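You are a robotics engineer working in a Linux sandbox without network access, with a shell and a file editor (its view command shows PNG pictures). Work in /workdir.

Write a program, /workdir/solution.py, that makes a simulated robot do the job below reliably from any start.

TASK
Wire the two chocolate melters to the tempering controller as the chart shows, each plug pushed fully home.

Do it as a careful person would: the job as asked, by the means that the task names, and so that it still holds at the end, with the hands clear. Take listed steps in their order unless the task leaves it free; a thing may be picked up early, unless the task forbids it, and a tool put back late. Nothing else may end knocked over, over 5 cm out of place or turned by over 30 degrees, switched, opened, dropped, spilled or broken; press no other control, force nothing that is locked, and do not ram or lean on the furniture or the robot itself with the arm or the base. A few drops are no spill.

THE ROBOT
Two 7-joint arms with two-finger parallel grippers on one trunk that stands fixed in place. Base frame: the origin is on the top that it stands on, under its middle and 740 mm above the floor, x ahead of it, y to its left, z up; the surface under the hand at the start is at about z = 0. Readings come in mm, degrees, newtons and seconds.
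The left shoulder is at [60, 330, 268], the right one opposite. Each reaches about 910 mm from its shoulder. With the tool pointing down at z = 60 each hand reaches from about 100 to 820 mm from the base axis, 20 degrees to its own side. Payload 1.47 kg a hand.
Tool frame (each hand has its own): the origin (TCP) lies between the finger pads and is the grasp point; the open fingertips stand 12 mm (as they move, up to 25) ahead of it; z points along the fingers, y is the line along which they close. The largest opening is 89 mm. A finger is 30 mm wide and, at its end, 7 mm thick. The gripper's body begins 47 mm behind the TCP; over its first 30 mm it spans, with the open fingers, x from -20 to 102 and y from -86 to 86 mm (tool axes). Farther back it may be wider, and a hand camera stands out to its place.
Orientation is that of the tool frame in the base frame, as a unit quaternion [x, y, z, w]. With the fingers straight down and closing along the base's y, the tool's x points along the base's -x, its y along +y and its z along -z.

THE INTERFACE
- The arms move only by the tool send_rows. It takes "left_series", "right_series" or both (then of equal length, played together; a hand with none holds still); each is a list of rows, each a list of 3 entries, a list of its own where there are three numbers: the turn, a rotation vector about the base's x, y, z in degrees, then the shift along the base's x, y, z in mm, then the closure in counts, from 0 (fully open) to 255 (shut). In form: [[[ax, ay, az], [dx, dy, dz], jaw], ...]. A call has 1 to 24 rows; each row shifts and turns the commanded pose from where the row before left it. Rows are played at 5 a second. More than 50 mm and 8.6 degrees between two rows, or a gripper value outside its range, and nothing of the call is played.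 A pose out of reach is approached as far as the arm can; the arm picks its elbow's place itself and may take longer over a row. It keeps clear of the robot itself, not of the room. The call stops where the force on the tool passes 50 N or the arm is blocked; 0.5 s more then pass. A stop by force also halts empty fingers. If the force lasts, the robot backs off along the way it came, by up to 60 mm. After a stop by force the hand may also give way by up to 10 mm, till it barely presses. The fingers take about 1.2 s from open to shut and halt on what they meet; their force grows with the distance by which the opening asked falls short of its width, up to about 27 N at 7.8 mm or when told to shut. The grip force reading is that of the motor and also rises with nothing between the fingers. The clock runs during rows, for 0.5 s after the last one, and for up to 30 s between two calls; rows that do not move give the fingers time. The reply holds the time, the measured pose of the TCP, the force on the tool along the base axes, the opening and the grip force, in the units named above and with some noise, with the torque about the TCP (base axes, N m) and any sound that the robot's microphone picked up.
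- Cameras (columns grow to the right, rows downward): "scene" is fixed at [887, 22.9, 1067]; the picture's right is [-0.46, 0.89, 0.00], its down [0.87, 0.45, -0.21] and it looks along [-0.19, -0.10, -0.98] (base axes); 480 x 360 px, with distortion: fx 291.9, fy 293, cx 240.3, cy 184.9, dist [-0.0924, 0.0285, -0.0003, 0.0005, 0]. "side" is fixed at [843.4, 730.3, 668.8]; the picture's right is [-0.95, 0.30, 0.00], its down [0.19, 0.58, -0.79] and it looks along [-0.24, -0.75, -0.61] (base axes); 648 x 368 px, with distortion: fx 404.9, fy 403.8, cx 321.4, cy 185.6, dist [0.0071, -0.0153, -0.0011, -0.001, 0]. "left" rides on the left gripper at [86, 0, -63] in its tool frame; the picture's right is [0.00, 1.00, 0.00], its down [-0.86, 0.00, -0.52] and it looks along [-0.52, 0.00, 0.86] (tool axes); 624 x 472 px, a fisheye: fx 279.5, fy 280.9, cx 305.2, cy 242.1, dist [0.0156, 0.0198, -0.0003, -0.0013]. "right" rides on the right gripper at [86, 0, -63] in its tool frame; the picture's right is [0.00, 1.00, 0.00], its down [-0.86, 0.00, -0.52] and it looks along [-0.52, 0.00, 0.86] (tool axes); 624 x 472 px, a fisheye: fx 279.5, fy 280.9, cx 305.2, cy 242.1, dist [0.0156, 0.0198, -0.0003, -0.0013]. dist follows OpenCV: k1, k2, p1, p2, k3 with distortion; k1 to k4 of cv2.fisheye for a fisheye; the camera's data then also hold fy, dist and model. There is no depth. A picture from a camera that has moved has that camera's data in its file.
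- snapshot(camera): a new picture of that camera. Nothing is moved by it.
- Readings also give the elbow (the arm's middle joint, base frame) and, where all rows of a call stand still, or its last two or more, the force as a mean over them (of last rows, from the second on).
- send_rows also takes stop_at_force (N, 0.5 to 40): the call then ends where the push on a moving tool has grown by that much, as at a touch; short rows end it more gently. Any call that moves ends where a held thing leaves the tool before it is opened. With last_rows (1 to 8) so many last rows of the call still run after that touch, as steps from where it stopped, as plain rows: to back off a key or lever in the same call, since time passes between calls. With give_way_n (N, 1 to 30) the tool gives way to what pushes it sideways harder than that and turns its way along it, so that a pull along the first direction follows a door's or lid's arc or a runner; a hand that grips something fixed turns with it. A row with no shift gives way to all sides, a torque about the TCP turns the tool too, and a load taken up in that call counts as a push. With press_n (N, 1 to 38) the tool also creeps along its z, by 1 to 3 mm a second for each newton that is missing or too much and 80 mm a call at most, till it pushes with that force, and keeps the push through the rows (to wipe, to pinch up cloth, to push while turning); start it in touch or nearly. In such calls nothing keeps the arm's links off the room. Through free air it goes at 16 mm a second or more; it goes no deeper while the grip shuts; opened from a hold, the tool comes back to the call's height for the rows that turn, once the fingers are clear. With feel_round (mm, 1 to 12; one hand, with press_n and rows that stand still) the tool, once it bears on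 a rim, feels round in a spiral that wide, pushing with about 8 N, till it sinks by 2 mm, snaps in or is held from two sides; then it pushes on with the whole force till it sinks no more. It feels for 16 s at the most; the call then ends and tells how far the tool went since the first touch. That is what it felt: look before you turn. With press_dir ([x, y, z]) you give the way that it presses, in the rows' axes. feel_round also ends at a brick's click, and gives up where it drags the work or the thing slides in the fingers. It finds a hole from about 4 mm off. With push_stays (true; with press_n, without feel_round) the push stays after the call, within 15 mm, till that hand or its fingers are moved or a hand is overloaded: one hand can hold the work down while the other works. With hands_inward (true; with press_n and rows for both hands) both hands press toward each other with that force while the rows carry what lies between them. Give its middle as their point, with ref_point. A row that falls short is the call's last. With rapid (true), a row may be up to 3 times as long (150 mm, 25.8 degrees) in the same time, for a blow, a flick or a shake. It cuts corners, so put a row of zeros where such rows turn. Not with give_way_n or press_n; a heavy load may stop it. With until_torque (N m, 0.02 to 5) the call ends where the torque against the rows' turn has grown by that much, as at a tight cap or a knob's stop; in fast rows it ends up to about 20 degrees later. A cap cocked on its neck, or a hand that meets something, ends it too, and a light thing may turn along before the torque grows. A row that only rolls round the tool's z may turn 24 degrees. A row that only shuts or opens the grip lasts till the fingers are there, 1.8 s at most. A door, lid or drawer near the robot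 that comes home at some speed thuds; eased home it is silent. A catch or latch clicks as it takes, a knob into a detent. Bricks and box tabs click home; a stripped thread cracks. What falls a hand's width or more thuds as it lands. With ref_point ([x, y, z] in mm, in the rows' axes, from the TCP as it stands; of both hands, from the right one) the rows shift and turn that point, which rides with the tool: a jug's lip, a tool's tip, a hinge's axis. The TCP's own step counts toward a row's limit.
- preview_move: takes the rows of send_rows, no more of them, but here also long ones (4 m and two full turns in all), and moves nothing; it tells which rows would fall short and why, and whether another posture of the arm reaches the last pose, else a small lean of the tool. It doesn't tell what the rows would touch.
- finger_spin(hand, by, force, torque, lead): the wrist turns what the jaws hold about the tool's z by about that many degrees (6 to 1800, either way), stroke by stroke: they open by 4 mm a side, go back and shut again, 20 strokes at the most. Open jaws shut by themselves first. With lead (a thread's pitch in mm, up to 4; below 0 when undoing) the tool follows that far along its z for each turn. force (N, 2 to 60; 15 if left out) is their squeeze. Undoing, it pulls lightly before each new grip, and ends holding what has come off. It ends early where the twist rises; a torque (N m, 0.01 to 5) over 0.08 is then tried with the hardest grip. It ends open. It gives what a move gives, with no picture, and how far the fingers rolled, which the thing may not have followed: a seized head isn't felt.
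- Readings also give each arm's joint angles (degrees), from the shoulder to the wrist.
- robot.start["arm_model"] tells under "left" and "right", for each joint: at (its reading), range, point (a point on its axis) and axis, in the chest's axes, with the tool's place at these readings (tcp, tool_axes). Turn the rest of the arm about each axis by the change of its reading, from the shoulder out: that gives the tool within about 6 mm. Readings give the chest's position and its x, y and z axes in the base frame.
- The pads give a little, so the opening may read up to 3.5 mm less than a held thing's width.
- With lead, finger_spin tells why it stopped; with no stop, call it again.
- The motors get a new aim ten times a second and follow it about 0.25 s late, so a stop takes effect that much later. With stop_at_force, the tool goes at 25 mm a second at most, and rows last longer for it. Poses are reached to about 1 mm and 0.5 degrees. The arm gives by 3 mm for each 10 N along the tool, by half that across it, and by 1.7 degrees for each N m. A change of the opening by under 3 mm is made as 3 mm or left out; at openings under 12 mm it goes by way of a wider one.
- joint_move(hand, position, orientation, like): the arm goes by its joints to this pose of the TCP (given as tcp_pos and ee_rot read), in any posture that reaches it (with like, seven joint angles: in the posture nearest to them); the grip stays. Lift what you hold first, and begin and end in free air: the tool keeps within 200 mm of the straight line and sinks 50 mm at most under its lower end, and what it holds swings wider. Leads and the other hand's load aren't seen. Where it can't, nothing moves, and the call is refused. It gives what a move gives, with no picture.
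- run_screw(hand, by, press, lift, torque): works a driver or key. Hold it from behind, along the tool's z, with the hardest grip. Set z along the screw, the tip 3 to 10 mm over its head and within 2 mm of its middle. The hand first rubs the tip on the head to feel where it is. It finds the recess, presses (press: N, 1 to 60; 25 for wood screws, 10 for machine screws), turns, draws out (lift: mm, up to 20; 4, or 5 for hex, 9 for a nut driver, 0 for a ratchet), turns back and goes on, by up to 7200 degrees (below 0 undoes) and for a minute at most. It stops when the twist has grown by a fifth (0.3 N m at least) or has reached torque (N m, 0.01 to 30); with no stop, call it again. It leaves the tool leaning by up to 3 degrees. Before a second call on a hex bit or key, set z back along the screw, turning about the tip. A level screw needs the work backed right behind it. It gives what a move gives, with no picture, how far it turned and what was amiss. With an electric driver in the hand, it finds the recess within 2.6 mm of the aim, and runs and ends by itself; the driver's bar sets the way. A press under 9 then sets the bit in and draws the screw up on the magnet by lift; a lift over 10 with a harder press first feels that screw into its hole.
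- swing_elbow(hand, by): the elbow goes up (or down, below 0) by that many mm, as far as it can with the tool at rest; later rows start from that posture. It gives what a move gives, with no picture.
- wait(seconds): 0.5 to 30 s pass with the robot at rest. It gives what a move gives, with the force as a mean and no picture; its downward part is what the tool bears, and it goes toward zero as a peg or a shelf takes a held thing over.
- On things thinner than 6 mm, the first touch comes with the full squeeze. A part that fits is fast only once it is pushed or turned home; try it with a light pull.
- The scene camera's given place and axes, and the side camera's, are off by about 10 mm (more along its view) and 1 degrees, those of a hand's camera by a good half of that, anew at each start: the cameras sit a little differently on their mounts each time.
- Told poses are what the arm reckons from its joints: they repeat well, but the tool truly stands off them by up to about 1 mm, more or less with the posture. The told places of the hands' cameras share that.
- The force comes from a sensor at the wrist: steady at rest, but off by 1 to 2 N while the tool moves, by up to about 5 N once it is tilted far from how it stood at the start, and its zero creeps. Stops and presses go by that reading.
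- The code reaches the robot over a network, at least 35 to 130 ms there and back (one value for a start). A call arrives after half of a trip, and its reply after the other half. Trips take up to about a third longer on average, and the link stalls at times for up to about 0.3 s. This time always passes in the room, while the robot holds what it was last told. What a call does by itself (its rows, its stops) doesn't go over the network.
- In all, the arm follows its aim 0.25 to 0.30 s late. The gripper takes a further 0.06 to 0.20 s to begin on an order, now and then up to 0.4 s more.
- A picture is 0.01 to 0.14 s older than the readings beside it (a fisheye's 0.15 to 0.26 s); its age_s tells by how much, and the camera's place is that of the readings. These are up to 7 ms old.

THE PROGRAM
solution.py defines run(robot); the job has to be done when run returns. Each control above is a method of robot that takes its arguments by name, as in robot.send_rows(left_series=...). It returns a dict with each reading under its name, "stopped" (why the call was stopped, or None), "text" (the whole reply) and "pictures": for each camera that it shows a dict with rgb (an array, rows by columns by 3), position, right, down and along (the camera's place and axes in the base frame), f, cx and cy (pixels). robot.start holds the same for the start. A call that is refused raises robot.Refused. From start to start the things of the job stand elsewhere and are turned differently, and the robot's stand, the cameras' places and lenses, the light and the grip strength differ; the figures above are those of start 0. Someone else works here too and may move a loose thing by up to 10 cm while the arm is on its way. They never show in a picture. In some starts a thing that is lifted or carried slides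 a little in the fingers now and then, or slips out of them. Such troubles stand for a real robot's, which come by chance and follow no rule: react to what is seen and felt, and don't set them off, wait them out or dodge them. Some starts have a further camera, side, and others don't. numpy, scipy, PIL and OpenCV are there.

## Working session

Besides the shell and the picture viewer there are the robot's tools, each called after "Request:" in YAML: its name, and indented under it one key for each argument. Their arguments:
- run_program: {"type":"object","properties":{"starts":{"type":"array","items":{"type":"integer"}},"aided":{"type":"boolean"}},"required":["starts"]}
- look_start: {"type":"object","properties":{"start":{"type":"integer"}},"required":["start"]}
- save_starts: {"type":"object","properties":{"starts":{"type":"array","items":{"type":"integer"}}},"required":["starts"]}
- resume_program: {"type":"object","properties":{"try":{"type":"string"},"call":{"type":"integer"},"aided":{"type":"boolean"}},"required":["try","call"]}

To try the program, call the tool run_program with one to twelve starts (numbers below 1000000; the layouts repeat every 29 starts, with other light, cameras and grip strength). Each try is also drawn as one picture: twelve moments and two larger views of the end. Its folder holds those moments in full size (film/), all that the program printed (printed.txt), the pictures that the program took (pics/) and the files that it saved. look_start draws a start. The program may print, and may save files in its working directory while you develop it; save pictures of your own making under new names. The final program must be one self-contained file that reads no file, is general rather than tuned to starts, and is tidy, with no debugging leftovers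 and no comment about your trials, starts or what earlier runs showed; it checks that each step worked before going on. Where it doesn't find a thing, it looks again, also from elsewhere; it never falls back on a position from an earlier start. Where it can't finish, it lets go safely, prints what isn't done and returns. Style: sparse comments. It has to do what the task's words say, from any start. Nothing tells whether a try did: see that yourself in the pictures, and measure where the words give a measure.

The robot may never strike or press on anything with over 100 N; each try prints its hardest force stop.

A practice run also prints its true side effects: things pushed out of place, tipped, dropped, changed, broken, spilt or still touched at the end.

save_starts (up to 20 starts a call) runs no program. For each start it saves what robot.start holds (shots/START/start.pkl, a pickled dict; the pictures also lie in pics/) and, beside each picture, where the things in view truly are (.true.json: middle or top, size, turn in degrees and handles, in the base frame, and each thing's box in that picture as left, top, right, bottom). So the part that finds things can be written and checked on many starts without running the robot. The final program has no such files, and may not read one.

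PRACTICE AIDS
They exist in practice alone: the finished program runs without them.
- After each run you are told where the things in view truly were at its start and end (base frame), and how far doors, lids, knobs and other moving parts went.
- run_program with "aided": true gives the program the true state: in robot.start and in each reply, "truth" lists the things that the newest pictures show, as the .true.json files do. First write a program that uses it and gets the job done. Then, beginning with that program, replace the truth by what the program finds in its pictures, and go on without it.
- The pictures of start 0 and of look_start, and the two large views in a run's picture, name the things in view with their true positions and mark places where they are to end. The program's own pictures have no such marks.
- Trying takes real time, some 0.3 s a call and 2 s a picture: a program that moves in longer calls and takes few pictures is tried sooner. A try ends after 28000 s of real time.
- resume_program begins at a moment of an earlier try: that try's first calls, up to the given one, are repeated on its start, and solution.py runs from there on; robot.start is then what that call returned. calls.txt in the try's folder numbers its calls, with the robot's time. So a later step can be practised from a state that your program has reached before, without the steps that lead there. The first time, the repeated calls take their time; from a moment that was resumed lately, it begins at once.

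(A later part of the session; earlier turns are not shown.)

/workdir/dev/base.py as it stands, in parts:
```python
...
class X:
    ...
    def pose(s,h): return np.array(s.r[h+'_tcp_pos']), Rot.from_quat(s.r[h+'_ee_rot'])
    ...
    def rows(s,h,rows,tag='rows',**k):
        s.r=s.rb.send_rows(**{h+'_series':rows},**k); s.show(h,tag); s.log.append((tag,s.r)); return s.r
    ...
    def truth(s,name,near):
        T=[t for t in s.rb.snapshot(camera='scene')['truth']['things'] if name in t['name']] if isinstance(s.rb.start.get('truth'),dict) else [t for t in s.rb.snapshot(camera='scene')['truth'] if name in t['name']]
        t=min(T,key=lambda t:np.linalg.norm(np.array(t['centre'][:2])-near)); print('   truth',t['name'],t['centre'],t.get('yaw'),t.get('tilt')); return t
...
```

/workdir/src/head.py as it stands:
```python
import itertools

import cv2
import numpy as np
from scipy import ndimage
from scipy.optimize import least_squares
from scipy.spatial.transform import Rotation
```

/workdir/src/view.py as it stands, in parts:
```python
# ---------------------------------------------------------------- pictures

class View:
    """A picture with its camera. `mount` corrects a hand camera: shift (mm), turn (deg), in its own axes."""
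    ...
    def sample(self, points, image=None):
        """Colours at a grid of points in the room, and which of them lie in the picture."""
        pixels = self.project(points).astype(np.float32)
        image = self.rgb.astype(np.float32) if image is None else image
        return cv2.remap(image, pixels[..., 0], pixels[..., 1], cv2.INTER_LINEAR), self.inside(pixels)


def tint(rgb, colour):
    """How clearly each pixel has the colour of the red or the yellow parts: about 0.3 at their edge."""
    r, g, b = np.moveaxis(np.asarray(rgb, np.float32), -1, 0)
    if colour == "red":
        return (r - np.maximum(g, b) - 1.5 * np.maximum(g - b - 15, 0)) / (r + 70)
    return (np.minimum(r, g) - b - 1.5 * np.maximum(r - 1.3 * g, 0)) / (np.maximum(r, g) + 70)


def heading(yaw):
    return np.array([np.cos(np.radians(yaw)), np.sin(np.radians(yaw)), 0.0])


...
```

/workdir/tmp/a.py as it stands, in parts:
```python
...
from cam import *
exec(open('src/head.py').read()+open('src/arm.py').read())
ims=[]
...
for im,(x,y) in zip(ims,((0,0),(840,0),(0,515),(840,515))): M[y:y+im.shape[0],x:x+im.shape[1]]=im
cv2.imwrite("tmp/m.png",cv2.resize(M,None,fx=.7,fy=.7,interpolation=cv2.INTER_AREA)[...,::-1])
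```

```bash
cd /workdir; cat > tmp/t.py <<'E'
def hd(y): return np.array([np.cos(np.radians(y)),np.sin(np.radians(y)),0])
def run(robot):
    x=X(robot); x.show=lambda *a:None
    h='right' if robot.start['left_width']>20 else 'left'
    if h=='right': S=np.array([514.7,-248.8,64.6]); yaw=-2; touch=27.2
    else: S=np.array([504.6,50.2,65.5]); yaw=1; touch=32
    n=hd(yaw); side=hd(yaw+90); up=np.array([0,0,1.]); Z=[[0,0,0],[0,0,0],255]
    x.jaw[h]=255; cmd=x.pose(h)[0]
    def to(p,extra=0):
        nonlocal cmd
        r=x.rows(h,[[[0,0,0],list(p-cmd),255]]+[Z]*extra); cmd=p
        if r['stopped']: print('STOP',r['stopped'])
        return r
    for oy,oz in((0,0),(1.5,0),(2.5,0),(3.5,0),(-1.5,0),(-2.5,0),(-3.5,0),(0,1.5),(0,2.5),(0,3.5),(0,-1.5),(0,-2.5),(0,-3.5)):
        P=S+side*oy+up*oz; r=to(P+n*(touch+3),2); cmd=cmd; F0=np.array(r[h+'_wrist_force'])
        e=x.pose(h)[0]-cmd; out=[]
        for k in range(6):
            r=to(P+n*(touch+1-1.5*k),2); F=np.array(r[h+'_wrist_force'])-F0; p=x.pose(h)[0]-S
            out.append('%.1f(%.1f,%.1f) F%.1f,%.1f,%.1f'%(touch-p@n,p@side,p[2],F@n,F@side,F[2]))
            if F@n>6: break
        print((oy,oz),' | '.join(out[1:]))
        to(P+n*(touch+4))
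    x.truth('melter',S[:2]); x.truth('controller',S[:2]); print(x.pose(h)[0]); x.truth('plug',S[:2])
E
cat dev/kin.py dev/base.py tmp/t.py > solution.py
```

```text
(no output)
```

Request:
resume_program:
  try: "005_start0"
  call: 62
  aided: true

```text
start 0: the program ran to its end; ended at 177 s after 103 calls; force stops 0; side effects: heat2 lead a is still touched; picture: runs/007_start0/film.png
truly, at the start (base frame, mm): red heater lead middle [738.0, 3.0, 4.0]; red plug middle [621.0, -69.0, 8.0], turned 89.0 degrees; red plug middle [625.0, 81.0, 7.0], turned 88.0 degrees; yellow probe lead middle [738.0, 279.0, 2.0]; yellow plug middle [621.0, 204.0, 6.0], turned 90.0 degrees; yellow plug middle [621.0, 354.0, 6.0], turned 90.0 degrees; red heater lead middle [696.0, -301.0, 3.0]; red plug middle [582.0, -377.0, 8.0], turned 91.0 degrees; red plug middle [580.0, -227.0, 8.0], turned 91.0 degrees; yellow probe lead middle [693.0, 71.0, 2.0]; yellow plug middle [581.0, -11.0, 6.0], turned 94.0 degrees; yellow plug middle [571.0, 138.0, 6.0], turned 94.0 degrees; wiring chart middle [235.0, 20.0, 190.0], turned 90.0 degrees; brown melter middle [434.0, -258.0, 65.0], turned 88.0 degrees; tempering controller middle [436.0, -29.0, 52.0], turned 91.0 degrees; cream melter middle [420.0, 210.0, 65.0], turned 90.0 degrees
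truly, at the end (base frame, mm): red heater lead middle [738.0, 3.0, 4.0]; red plug middle [621.0, -69.0, 8.0], turned 89.0 degrees; red plug middle [625.0, 81.0, 7.0], turned 88.0 degrees; yellow probe lead middle [738.0, 279.0, 2.0]; yellow plug middle [621.0, 204.0, 6.0], turned 90.0 degrees; yellow plug middle [621.0, 354.0, 6.0], turned 90.0 degrees; red heater lead middle [644.0, -172.0, 21.0]; red plug middle [542.0, -247.0, 42.0], turned 88.0 degrees; red plug middle [521.0, -106.0, 45.0], turned 91.0 degrees; yellow probe lead middle [693.0, 71.0, 2.0]; yellow plug middle [581.0, -11.0, 6.0], turned 94.0 degrees; yellow plug middle [571.0, 138.0, 6.0], turned 94.0 degrees; brown melter middle [433.0, -258.0, 65.0], turned 88.0 degrees; tempering controller middle [436.0, -29.0, 52.0], turned 91.0 degrees; cream melter middle [420.0, 210.0, 65.0], turned 90.0 degrees; wiring chart middle [235.0, 20.0, 190.0], turned 90.0 degrees
(0, 0) 0.2(0.4,0.6) F-0.3,0.2,0.2 | 1.2(0.2,0.2) F1.6,-1.6,-0.7 | 1.8(-0.0,0.2) F2.7,-0.9,-1.2 | 2.7(0.1,0.2) F5.2,-0.9,-2.0 | 3.7(0.1,0.4) F7.6,-0.2,-3.3
(1.5, 0) 0.3(2.8,0.5) F-0.5,-0.0,-0.5 | 1.4(1.6,0.5) F0.6,-0.5,-0.3 | 1.8(0.6,0.3) F2.2,-2.0,-1.5 | 3.0(0.7,0.2) F5.1,-2.1,-2.2 | 3.8(0.7,0.3) F7.5,-1.6,-3.1
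(2.5, 0) 0.6(3.7,0.6) F0.6,-0.3,-0.1 | 1.1(3.1,0.7) F1.5,-0.1,0.1 | 1.8(2.2,0.7) F4.5,-1.6,-1.5 | 3.1(1.3,0.3) F5.7,-3.2,-2.7 | 3.9(1.3,0.4) F7.7,-2.7,-2.7
(3.5, 0) 0.5(4.8,0.6) F0.3,0.3,0.2 | 1.0(4.8,1.0) F3.1,1.0,-0.3 | 1.0(4.5,1.5) F5.4,0.4,-1.2 | 1.4(4.4,1.3) F8.1,0.7,-1.4
(-1.5, 0) 0.7(-0.2,0.9) F0.6,-0.8,-0.1 | 1.3(1.0,0.3) F1.6,2.6,-2.3 | 2.2(0.8,0.2) F3.9,1.9,-1.7 | 3.1(0.9,0.3) F5.3,2.7,-2.7 | 3.8(1.2,0.3) F7.3,2.0,-3.7
(-2.5, 0) 0.1(-1.3,0.3) F0.1,0.1,-0.1 | 1.8(-0.5,0.5) F1.2,0.3,0.3 | 1.9(-0.5,0.5) F2.6,1.7,-0.9 | 3.1(0.3,0.5) F5.7,3.2,-2.8 | 3.7(0.2,0.5) F7.8,3.7,-3.4
(-3.5, 0) 0.1(-1.9,0.3) F0.0,-0.3,0.0 | 1.3(-1.5,0.4) F-0.1,-0.1,0.2 | 2.6(0.1,0.3) F3.3,3.0,-2.1 | 3.6(0.0,0.5) F5.3,3.0,-2.6 | 4.0(0.0,0.6) F7.0,3.3,-3.7
(0, 1.5) 0.6(2.2,2.1) F0.2,-0.1,0.2 | 1.5(1.6,1.9) F0.8,-0.1,-0.2 | 1.6(1.5,2.0) F3.5,-0.7,-1.3 | 3.3(0.3,0.9) F4.9,-1.5,-3.7 | 4.0(0.4,0.9) F7.0,-1.2,-4.7
(0, 2.5) 0.9(2.2,2.6) F-0.3,-0.1,-0.1 | 1.3(2.3,2.8) F2.1,-0.8,-0.3 | 1.4(2.2,2.9) F5.2,0.4,-1.7 | 1.5(2.0,3.2) F8.8,0.4,-3.7
(0, 3.5) 0.3(2.6,4.7) F-0.2,0.5,0.1 | 1.3(2.7,4.4) F2.4,-0.2,0.2 | 1.4(2.5,4.7) F5.5,0.4,-1.1 | 1.5(2.5,4.8) F7.8,0.4,-0.7
(0, -1.5) 0.5(3.0,-0.9) F0.0,-0.3,0.3 | 1.3(2.6,-1.2) F0.0,-0.5,0.2 | 2.2(1.8,0.1) F2.3,-1.1,1.0 | 2.8(0.7,0.6) F3.6,-3.1,1.9 | 3.3(0.6,0.7) F5.4,-3.4,2.0
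(0, -2.5) 0.5(3.0,-1.5) F-0.1,-0.2,0.3 | 1.3(2.8,-1.1) F2.1,-0.7,0.4 | 1.4(2.8,-1.0) F5.1,-0.0,0.4 | 2.8(0.6,0.4) F3.6,-3.8,3.4 | 3.5(0.4,0.6) F5.6,-3.7,2.1
(0, -3.5) 0.7(2.9,-3.1) F0.4,0.3,-0.4 | 1.3(3.0,-3.1) F2.4,-0.4,-0.1 | 1.4(3.0,-2.9) F5.9,0.7,-1.7 | 1.3(2.9,-2.3) F8.7,0.3,-2.5
   truth brown melter [433.0, -258.0, 65.0] 88.0 0
   truth tempering controller [436.0, -29.0, 52.0] 91.0 0
[ 545.3 -247.1   61.6]
   truth red plug [542.0, -246.0, 42.0] 88.0 89
```

Request:
resume_program:
  try: "005_start0"
  call: 105
  aided: true

```text
start 0: the program ran to its end; ended at 213 s after 99 calls; force stops 0; side effects: probe1 lead a is still touched; picture: runs/008_start0/film.png
truly, at the start (base frame, mm): red heater lead middle [738.0, 3.0, 4.0]; red plug middle [621.0, -69.0, 8.0], turned 89.0 degrees; red plug middle [625.0, 81.0, 7.0], turned 88.0 degrees; yellow probe lead middle [738.0, 279.0, 2.0]; yellow plug middle [621.0, 204.0, 6.0], turned 90.0 degrees; yellow plug middle [621.0, 354.0, 6.0], turned 90.0 degrees; red heater lead middle [696.0, -301.0, 3.0]; red plug middle [582.0, -377.0, 8.0], turned 91.0 degrees; red plug middle [580.0, -227.0, 8.0], turned 91.0 degrees; yellow probe lead middle [693.0, 71.0, 2.0]; yellow plug middle [581.0, -11.0, 6.0], turned 94.0 degrees; yellow plug middle [571.0, 138.0, 6.0], turned 94.0 degrees; wiring chart middle [235.0, 20.0, 190.0], turned 90.0 degrees; brown melter middle [434.0, -258.0, 65.0], turned 88.0 degrees; tempering controller middle [436.0, -29.0, 52.0], turned 91.0 degrees; cream melter middle [420.0, 210.0, 65.0], turned 90.0 degrees
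truly, at the end (base frame, mm): red heater lead middle [738.0, 3.0, 4.0]; red plug middle [621.0, -69.0, 8.0], turned 89.0 degrees; red plug middle [625.0, 81.0, 7.0], turned 88.0 degrees; yellow probe lead middle [666.0, 166.0, 12.0]; yellow plug middle [535.0, 53.0, 41.0], turned 91.0 degrees; yellow plug middle [620.0, 351.0, 6.0], turned 39.0 degrees; red heater lead middle [638.0, -174.0, 22.0]; red plug middle [531.0, -247.0, 46.0], turned 88.0 degrees; red plug middle [521.0, -106.0, 45.0], turned 91.0 degrees; yellow probe lead middle [693.0, 71.0, 2.0]; yellow plug middle [581.0, -11.0, 6.0], turned 94.0 degrees; yellow plug middle [571.0, 138.0, 6.0], turned 94.0 degrees; tempering controller middle [435.0, -29.0, 52.0], turned 91.0 degrees; cream melter middle [420.0, 210.0, 65.0], turned 90.0 degrees; brown melter middle [432.0, -257.0, 65.0], turned 89.0 degrees; wiring chart middle [235.0, 20.0, 190.0], turned 90.0 degrees
(0, 0) 0.2(-0.6,-0.5) F-0.2,-0.1,-0.2 | 1.6(0.1,-0.5) F-0.0,-0.1,0.1 | 3.5(-0.4,0.2) F1.2,-1.8,0.7 | 4.0(-0.3,0.2) F2.0,-2.3,-0.2 | 5.1(-0.5,0.2) F3.5,-2.6,-0.5
(1.5, 0) 0.2(2.0,-0.7) F-0.1,0.2,-0.2 | 1.4(1.0,0.3) F1.6,-0.7,-0.2 | 1.8(0.8,0.0) F4.6,-3.4,-2.1 | 2.1(0.6,0.6) F5.7,-3.2,-0.9 | 2.6(0.5,1.1) F9.5,-5.2,-2.5
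(2.5, 0) 0.0(3.3,-0.7) F-0.4,0.1,0.1 | 1.1(2.6,0.3) F2.5,-0.0,0.5 | 1.0(2.7,0.4) F4.3,-0.6,0.9 | 1.2(2.8,0.6) F7.2,-2.2,-0.7
(3.5, 0) 0.5(3.7,0.1) F0.1,-0.1,-0.1 | 0.9(4.3,0.1) F2.8,0.2,0.3 | 1.0(4.4,0.3) F5.2,-0.7,-1.3 | 1.1(4.4,0.4) F7.8,-0.2,-0.7
(-1.5, 0) -0.2(-1.1,-0.2) F0.0,0.2,-0.1 | 1.4(-0.7,-0.5) F0.1,0.1,-0.2 | 3.3(-0.9,0.1) F1.1,0.2,1.2 | 4.0(-0.8,0.3) F2.1,0.8,0.4 | 5.2(-0.7,0.2) F3.6,0.1,-0.3
(-2.5, 0) 0.1(-1.4,-0.5) F0.4,0.1,0.0 | 1.1(-2.0,-0.4) F0.5,0.1,-0.1 | 2.4(-1.3,-0.2) F2.5,1.3,0.5 | 4.1(-0.9,0.2) F2.4,1.9,0.8 | 5.0(-0.8,0.3) F3.3,1.8,0.4
(-3.5, 0) -0.2(-2.6,-0.5) F-0.1,0.1,-0.1 | 1.3(-2.0,-0.5) F2.0,1.0,0.0 | 2.4(-1.6,-0.1) F3.5,0.9,0.4 | 3.6(-1.0,0.2) F2.3,3.1,1.0 | 4.9(-0.8,0.1) F2.7,2.3,0.5
(0, 1.5) -0.0(1.5,1.1) F0.1,-0.3,0.0 | 1.7(0.7,0.7) F0.8,-0.9,-0.2 | 1.8(0.8,0.9) F3.4,-2.4,-2.9 | 2.0(0.9,1.0) F7.0,-3.3,-2.8
(0, 2.5) 0.5(1.1,2.0) F0.0,0.0,0.3 | 1.0(1.9,2.3) F2.5,0.3,-0.2 | 1.1(2.0,2.4) F4.8,-1.1,-1.4 | 1.2(2.1,2.6) F7.7,-0.6,-2.2
(0, 3.5) 0.5(1.8,2.9) F0.1,0.1,-0.1 | 1.0(1.6,3.0) F2.3,0.6,-0.6 | 1.1(1.7,3.3) F4.9,-0.9,-1.8 | 1.0(2.4,4.2) F7.5,-0.4,-1.6
(0, -1.5) 0.6(1.6,-2.0) F0.1,-0.2,-0.4 | 1.1(2.2,-1.7) F2.7,-0.4,-0.3 | 1.2(2.4,-1.5) F5.1,-1.4,-1.4 | 1.3(2.5,-1.2) F8.5,-1.6,-2.8
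(0, -2.5) -0.2(2.0,-3.2) F0.1,0.2,0.1 | 1.2(1.9,-2.9) F1.6,0.3,0.3 | 1.3(2.2,-2.7) F5.1,-1.0,-0.9 | 1.3(2.2,-2.6) F7.0,-1.4,-2.0
(0, -3.5) 0.6(2.4,-4.3) F-0.1,-0.1,0.0 | 1.1(2.1,-4.4) F1.0,0.2,0.0 | 1.2(2.5,-3.9) F4.6,-1.1,-1.2 | 1.2(2.6,-3.6) F6.3,-1.2,-1.9
   truth cream melter [420.0, 210.0, 65.0] 90.0 0
   truth tempering controller [435.0, -29.0, 52.0] 91.0 0
[539.9  53.1  61. ]
   truth yellow plug [535.0, 53.0, 41.0] 91.0 90
```

```bash
cd /workdir; cat > tmp/b.py <<'E'
import sys,pickle,json; sys.path.insert(0,'dev')
exec(open('src/head.py').read()+open('src/arm.py').read()+open('src/view.py').read())
log=pickle.load(open('runs/004_start0/log.pkl','rb'))
M={'right':np.array([-4.86,-0.19,10.98,0.33,-0.65,-0.24]),'left':np.array([-3.62,-0.84,-7.19,-0.64,-0.39,0.53])}
st=pickle.load(open('shots/0/start.pkl','rb'))
ch={r['cam']:r['pictures'][r['cam']] for t,r in log if t=='snap' and r['tag']=='chart'}
ims=[]
def patch(v,o,ex,ey):
    g=np.mgrid[-110:110:0.5,-120:120:0.5]
    rgb,_=v.sample(np.array(o,float)+g[0][...,None]*ex+g[1][...,None]*ey); im=rgb.astype(np.uint8).copy()
    for k in range(-120,120,10): cv2.line(im,((k+120)*2,0),((k+120)*2,14 if k%50==0 else 6),(0,255,0),1)
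    for k in range(-110,110,10): cv2.line(im,(0,(k+110)*2),(14 if k%50==0 else 6,(k+110)*2),(0,255,0),1)
    return im
ims.append(patch(View(st['pictures']['left'],M['left']),[420,210,129],heading(0),heading(90)))
ims.append(patch(View(ch['left'],M['left']),[420,210,129],heading(0),heading(90)))
ims.append(patch(View(ch['left'],M['left']),[500,210,60],np.array([0,0,-1.]),heading(90)))
cv2.imwrite('tmp/m.png',np.hstack(ims)[...,::-1])
# chart tilt from the two hand views
views=[View(ch[h],M[h]) for h in('right',)]+[View(st['pictures'][h],M[h]) for h in('right','left')]
g=np.mgrid[100:300:1.0,-200:200:1.0]
best=[]
for tilt in range(14,30,2):
  for x0 in range(160,200,3):
    a=np.radians(tilt); P=np.array([x0,20,379])+g[0][...,None]*np.array([np.sin(a),0,-np.cos(a)])+g[1][...,None]*np.array([0,1,0])
    S=[v.sample(P) for v in views]; T=[cv2.GaussianBlur(np.maximum(tint(s[0],'red'),tint(s[0],'yellow')),(0,0),2) for s in S]
    sc=sum(np.corrcoef(T[0][S[0][1]&S[k][1]],T[k][S[0][1]&S[k][1]])[0,1] for k in(1,2)); best.append((round(sc,3),tilt,x0))
print(sorted(best)[-5:])
E
rm tmp/m.png; python3 tmp/b.py
```

```text
[(np.float64(1.37), 18, 181), (np.float64(1.429), 18, 178), (np.float64(1.435), 22, 163), (np.float64(1.569), 22, 166), (np.float64(1.627), 20, 172)]
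```

View /workdir/tmp/m.png

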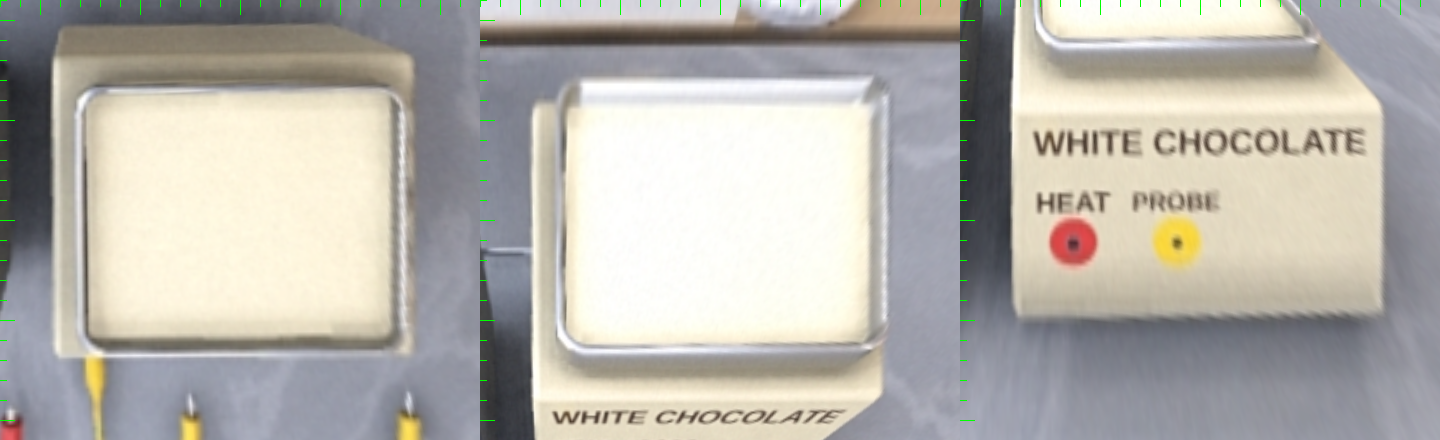

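```bash
cd /workdir && ls -la . src dev tmp runs && cat src/head.py src/arm.py src/view.py
```

```text
.:
total 44
drwxr-xr-x  9 agent agent 4096 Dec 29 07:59 .
drwxr-xr-x 22 root  root  4096 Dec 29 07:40 ..
drwxr-xr-x  2 agent agent 4096 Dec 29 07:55 dev
drwxr-xr-x  2 agent agent 4096 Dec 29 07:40 pics
drwxr-xr-x  8 agent agent 4096 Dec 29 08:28 runs
drwxr-xr-x 31 agent agent 4096 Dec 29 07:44 shots
-rw-r--r--  1 agent agent 5466 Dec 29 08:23 solution.py
drwxr-xr-x  2 agent agent 4096 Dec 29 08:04 src
drwxr-xr-x  3 agent agent 4096 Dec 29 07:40 start0
drwxr-xr-x  2 agent agent 4096 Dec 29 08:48 tmp

dev:
total 24
drwxr-xr-x 2 agent agent 4096 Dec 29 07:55 .
drwxr-xr-x 9 agent agent 4096 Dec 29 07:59 ..
-rw-r--r-- 1 agent agent 2921 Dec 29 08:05 base.py
-rw-r--r-- 1 agent agent 1737 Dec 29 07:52 cam.py
-rw-r--r-- 1 agent agent 1266 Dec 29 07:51 kin.py
-rw-r--r-- 1 agent agent  604 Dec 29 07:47 mont.py

runs:
total 32
drwxr-xr-x 8 agent agent 4096 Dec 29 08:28 .
drwxr-xr-x 9 agent agent 4096 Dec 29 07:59 ..
drwxr-xr-x 4 agent agent 4096 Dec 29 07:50 003_start0
drwxr-xr-x 4 agent agent 4096 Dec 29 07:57 004_start0
drwxr-xr-x 4 agent agent 4096 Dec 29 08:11 005_start0
drwxr-xr-x 4 agent agent 4096 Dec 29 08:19 006_start0
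drwxr-xr-x 4 agent agent 4096 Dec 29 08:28 007_start0
drwxr-xr-x 4 agent agent 4096 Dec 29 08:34 008_start0

src:
total 24
drwxr-xr-x 2 agent agent 4096 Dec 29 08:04 .
drwxr-xr-x 9 agent agent 4096 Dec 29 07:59 ..
-rw-r--r-- 1 agent agent 4261 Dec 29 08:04 arm.py
-rw-r--r-- 1 agent agent  161 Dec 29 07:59 head.py
-rw-r--r-- 1 agent agent 3260 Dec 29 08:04 view.py

tmp:
total 3356
drwxr-xr-x 2 agent agent    4096 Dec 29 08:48 .
drwxr-xr-x 9 agent agent    4096 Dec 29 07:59 ..
-rw-r--r-- 1 agent agent    1056 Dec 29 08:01 a.py
-rw-r--r-- 1 agent agent    1803 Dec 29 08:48 b.py
-rw-r--r-- 1 agent agent  654159 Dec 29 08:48 m.png
-rw-r--r-- 1 agent agent 2756365 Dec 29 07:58 m2.png
-rw-r--r-- 1 agent agent    1583 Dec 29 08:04 ring.py
-rw-r--r-- 1 agent agent    1279 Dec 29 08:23 t.py
import itertools

import cv2
import numpy as np
from scipy import ndimage
from scipy.optimize import least_squares
from scipy.spatial.transform import Rotation

# ---------------------------------------------------------------- arm model

# link, centre (ahead, inward, up from the shoulder, arm upright and folded), radius
LINK_BALLS = np.array([
    [0, 0, 0, 0, 52], [0, 0, 45, 0, 50],
    [1, 0, 85, 0, 46], [1, 0, 85, 45, 46], [1, 0, 85, 90, 48], [1, 0, 85, 130, 50],
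    [1, 0, 45, 130, 52], [1, 0, 0, 50, 50], [1, 0, 0, 90, 52], [1, 0, 0, 130, 52],
    [1, 0, 0, 170, 52], [1, 0, 0, 210, 52],
    [2, 10, -20, 245, 55], [2, 30, -45, 270, 55], [2, 52, -50, 293, 52],
    [3, 52, 10, 293, 50], [3, 52, 55, 293, 50], [3, 95, 55, 285, 52], [3, 130, 35, 255, 54],
    [3, 130, 10, 210, 52], [3, 130, 0, 165, 48], [3, 130, 0, 120, 46],
    [4, 130, 0, 80, 46], [4, 130, -30, 40, 44], [4, 130, -50, -5, 42], [4, 130, -50, -50, 44],
    [5, 130, 0, -50, 46], [5, 130, 35, -50, 44], [5, 170, 0, -50, 48], [5, 206, 0, -35, 48],
    [5, 206, 0, -80, 46], [5, 206, 0, -125, 44]], float)
# centre in the tool frame, radius
HAND_BALLS = np.array([[0, 0, -130, 48], [0, 22, -85, 38], [0, -22, -85, 38], [0, 52, -58, 24],
                       [0, -52, -58, 24], [92, 0, -72, 28], [60, 0, -110, 25]], float)


def turn(vec):
    return cv2.Rodrigues(np.asarray(vec, float))[0]


def turn_between(R0, R1):
    return Rotation.from_matrix(R1 @ R0.T).as_rotvec()


def tool_down(yaw, lean=0.0, roll=0.0):
    """Fingers down, camera toward `yaw`; a positive lean tips the wrist to the camera's side."""
    return Rotation.from_euler("ZYX", [yaw, lean, 180 + roll], degrees=True).as_matrix()


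class Arm:
    def __init__(self, start, side):
        model, chest = start["arm_model"][side], np.array(start["chest position"])
        self.inward = 1.0 if side == "right" else -1.0
        self.at = np.radians(model["at"])
        self.low, self.high = np.radians(model["range"]).T
        self.points = np.array(model["point"]) + chest
        self.axes = np.array(model["axis"]) / np.linalg.norm(model["axis"], axis=1)[:, None]
        self.tcp = np.array(model["tcp"]) + chest
        self.tool = Rotation.from_matrix(np.array(model["tool_axes"]).T).as_matrix()
        self.link = LINK_BALLS[:, 0].astype(int)
        R, t = self.links(np.radians([0, 0, 0, 180, 0, 0, 0]))
        centres = self.points[1] + LINK_BALLS[:, 1:4] * [1, self.inward, 1]
        centres = np.einsum("nji,nj->ni", R[self.link], centres - t[self.link])
        self.centres = np.vstack([centres, self.tcp + HAND_BALLS[:, :3] @ self.tool.T])
        self.link = np.r_[self.link, [6] * len(HAND_BALLS)]
        self.radii = np.r_[LINK_BALLS[:, 4], HAND_BALLS[:, 3]]

    def links(self, q):
        R, t = np.empty((7, 3, 3)), np.empty((7, 3))
        Ri, ti = np.eye(3), np.zeros(3)
        for i in range(7):
            step = turn(self.axes[i] * (q[i] - self.at[i]))
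            ti = Ri @ (self.points[i] - step @ self.points[i]) + ti
            Ri = Ri @ step
            R[i], t[i] = Ri, ti
        return R, t

    def pose(self, q):
        R, t = self.links(q)
        return R[6] @ self.tcp + t[6], R[6] @ self.tool

    def balls(self, q):
        R, t = self.links(q)
        return np.einsum("nij,nj->ni", R[self.link], self.centres) + t[self.link]

    def solve(self, q, p, R, held=(), rounds=40):
        """Least joint motion from q to the pose, as the robot's own rows do; None if out of reach."""
        q = q.copy()
        for _ in range(rounds):
            Rl, tl = self.links(q)
            tcp = Rl[6] @ self.tcp + tl[6]
            err = np.r_[(p - tcp) / 1000, cv2.Rodrigues(R @ (Rl[6] @ self.tool).T)[0].ravel()]
            if err @ err < 1e-7:
                return q
            axes = np.einsum("nij,nj->ni", Rl, self.axes)
            lever = (tcp - np.einsum("nij,nj->ni", Rl, self.points) - tl) / 1000
            J = np.vstack([np.cross(axes, lever).T, axes.T])
            J[:, list(held)] = 0
            for _ in range(2):
                dq = J.T @ np.linalg.solve(J @ J.T + 1e-5 * np.eye(6), err)
                dq *= min(1, 0.3 / (np.abs(dq).max() + 1e-12))
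                stuck = ((q <= self.low) & (dq < 0)) | ((q >= self.high) & (dq > 0))
                if not stuck.any():
                    break
                J[:, stuck] = 0
            q = np.clip(q + dq, self.low, self.high)
        return None
# ---------------------------------------------------------------- pictures

class View:
    """A picture with its camera. `mount` corrects a hand camera: shift (mm), turn (deg), in its own axes."""

    def __init__(self, pic, mount=None):
        self.pic = pic
        self.rgb = pic["rgb"]
        self.told_pos = np.array(pic["position"], float)
        self.told_axes = Rotation.from_matrix(np.array([pic["right"], pic["down"], pic["along"]])).as_matrix()
        self.set_mount(np.zeros(6) if mount is None else mount)

    def set_mount(self, mount):
        self.pos = self.told_pos + mount[:3] @ self.told_axes
        self.axes = turn(np.radians(mount[3:6])) @ self.told_axes

    def project(self, points):
        pic, d = self.pic, self.pic["dist"]
        c = (np.asarray(points, float) - self.pos) @ self.axes.T
        if pic["model"] == "fisheye":
            r = np.hypot(c[..., 0], c[..., 1]) + 1e-9
            angle = np.minimum(np.arctan2(r, c[..., 2]), 1.5)
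            s = angle ** 2
            k = angle * (1 + s * (d[0] + s * (d[1] + s * (d[2] + s * d[3])))) / r
        else:
            depth = np.maximum(c[..., 2], 1.0)
            s = np.minimum((c[..., 0] ** 2 + c[..., 1] ** 2) / depth ** 2, 1.5)
            k = (1 + s * (d[0] + s * d[1])) / depth
        return np.stack([pic["f"] * c[..., 0] * k + pic["cx"], pic["fy"] * c[..., 1] * k + pic["cy"]], -1)

    def rays(self, pixels):
        pic, d = self.pic, self.pic["dist"]
        xy = (np.asarray(pixels, float) - [pic["cx"], pic["cy"]]) / [pic["f"], pic["fy"]]
        r = np.linalg.norm(xy, axis=-1, keepdims=True) + 1e-9
        angle = r
        for _ in range(10):
            s = angle ** 2
            angle = r / (1 + s * (d[0] + s * (d[1] + s * (d[2] + s * d[3]))))
        return np.concatenate([xy / r * np.sin(angle), np.cos(angle)], -1) @ self.axes

    def on_level(self, pixels, z):
        rays = self.rays(pixels)
        return self.pos + rays * (z - self.pos[2]) / np.minimum(rays[..., 2:], -1e-3)

    def inside(self, pixels):
        rows, cols = self.rgb.shape[:2]
        u, v = pixels[..., 0], pixels[..., 1]
        ok = (u > 1) & (u < cols - 2) & (v > 1) & (v < rows - 2)
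        if self.pic["model"] == "fisheye":
            ok &= np.hypot(u - self.pic["cx"], v - self.pic["cy"]) < 1.1 * self.pic["f"]
        return ok

    def sample(self, points, image=None):
        """Colours at a grid of points in the room, and which of them lie in the picture."""
        pixels = self.project(points).astype(np.float32)
        image = self.rgb.astype(np.float32) if image is None else image
        return cv2.remap(image, pixels[..., 0], pixels[..., 1], cv2.INTER_LINEAR), self.inside(pixels)


def tint(rgb, colour):
    """How clearly each pixel has the colour of the red or the yellow parts: about 0.3 at their edge."""
    r, g, b = np.moveaxis(np.asarray(rgb, np.float32), -1, 0)
    if colour == "red":
        return (r - np.maximum(g, b) - 1.5 * np.maximum(g - b - 15, 0)) / (r + 70)
    return (np.minimum(r, g) - b - 1.5 * np.maximum(r - 1.3 * g, 0)) / (np.maximum(r, g) + 70)


def heading(yaw):
    return np.array([np.cos(np.radians(yaw)), np.sin(np.radians(yaw)), 0.0])


def wrap(degrees):
    return (degrees + 180) % 360 - 180
```

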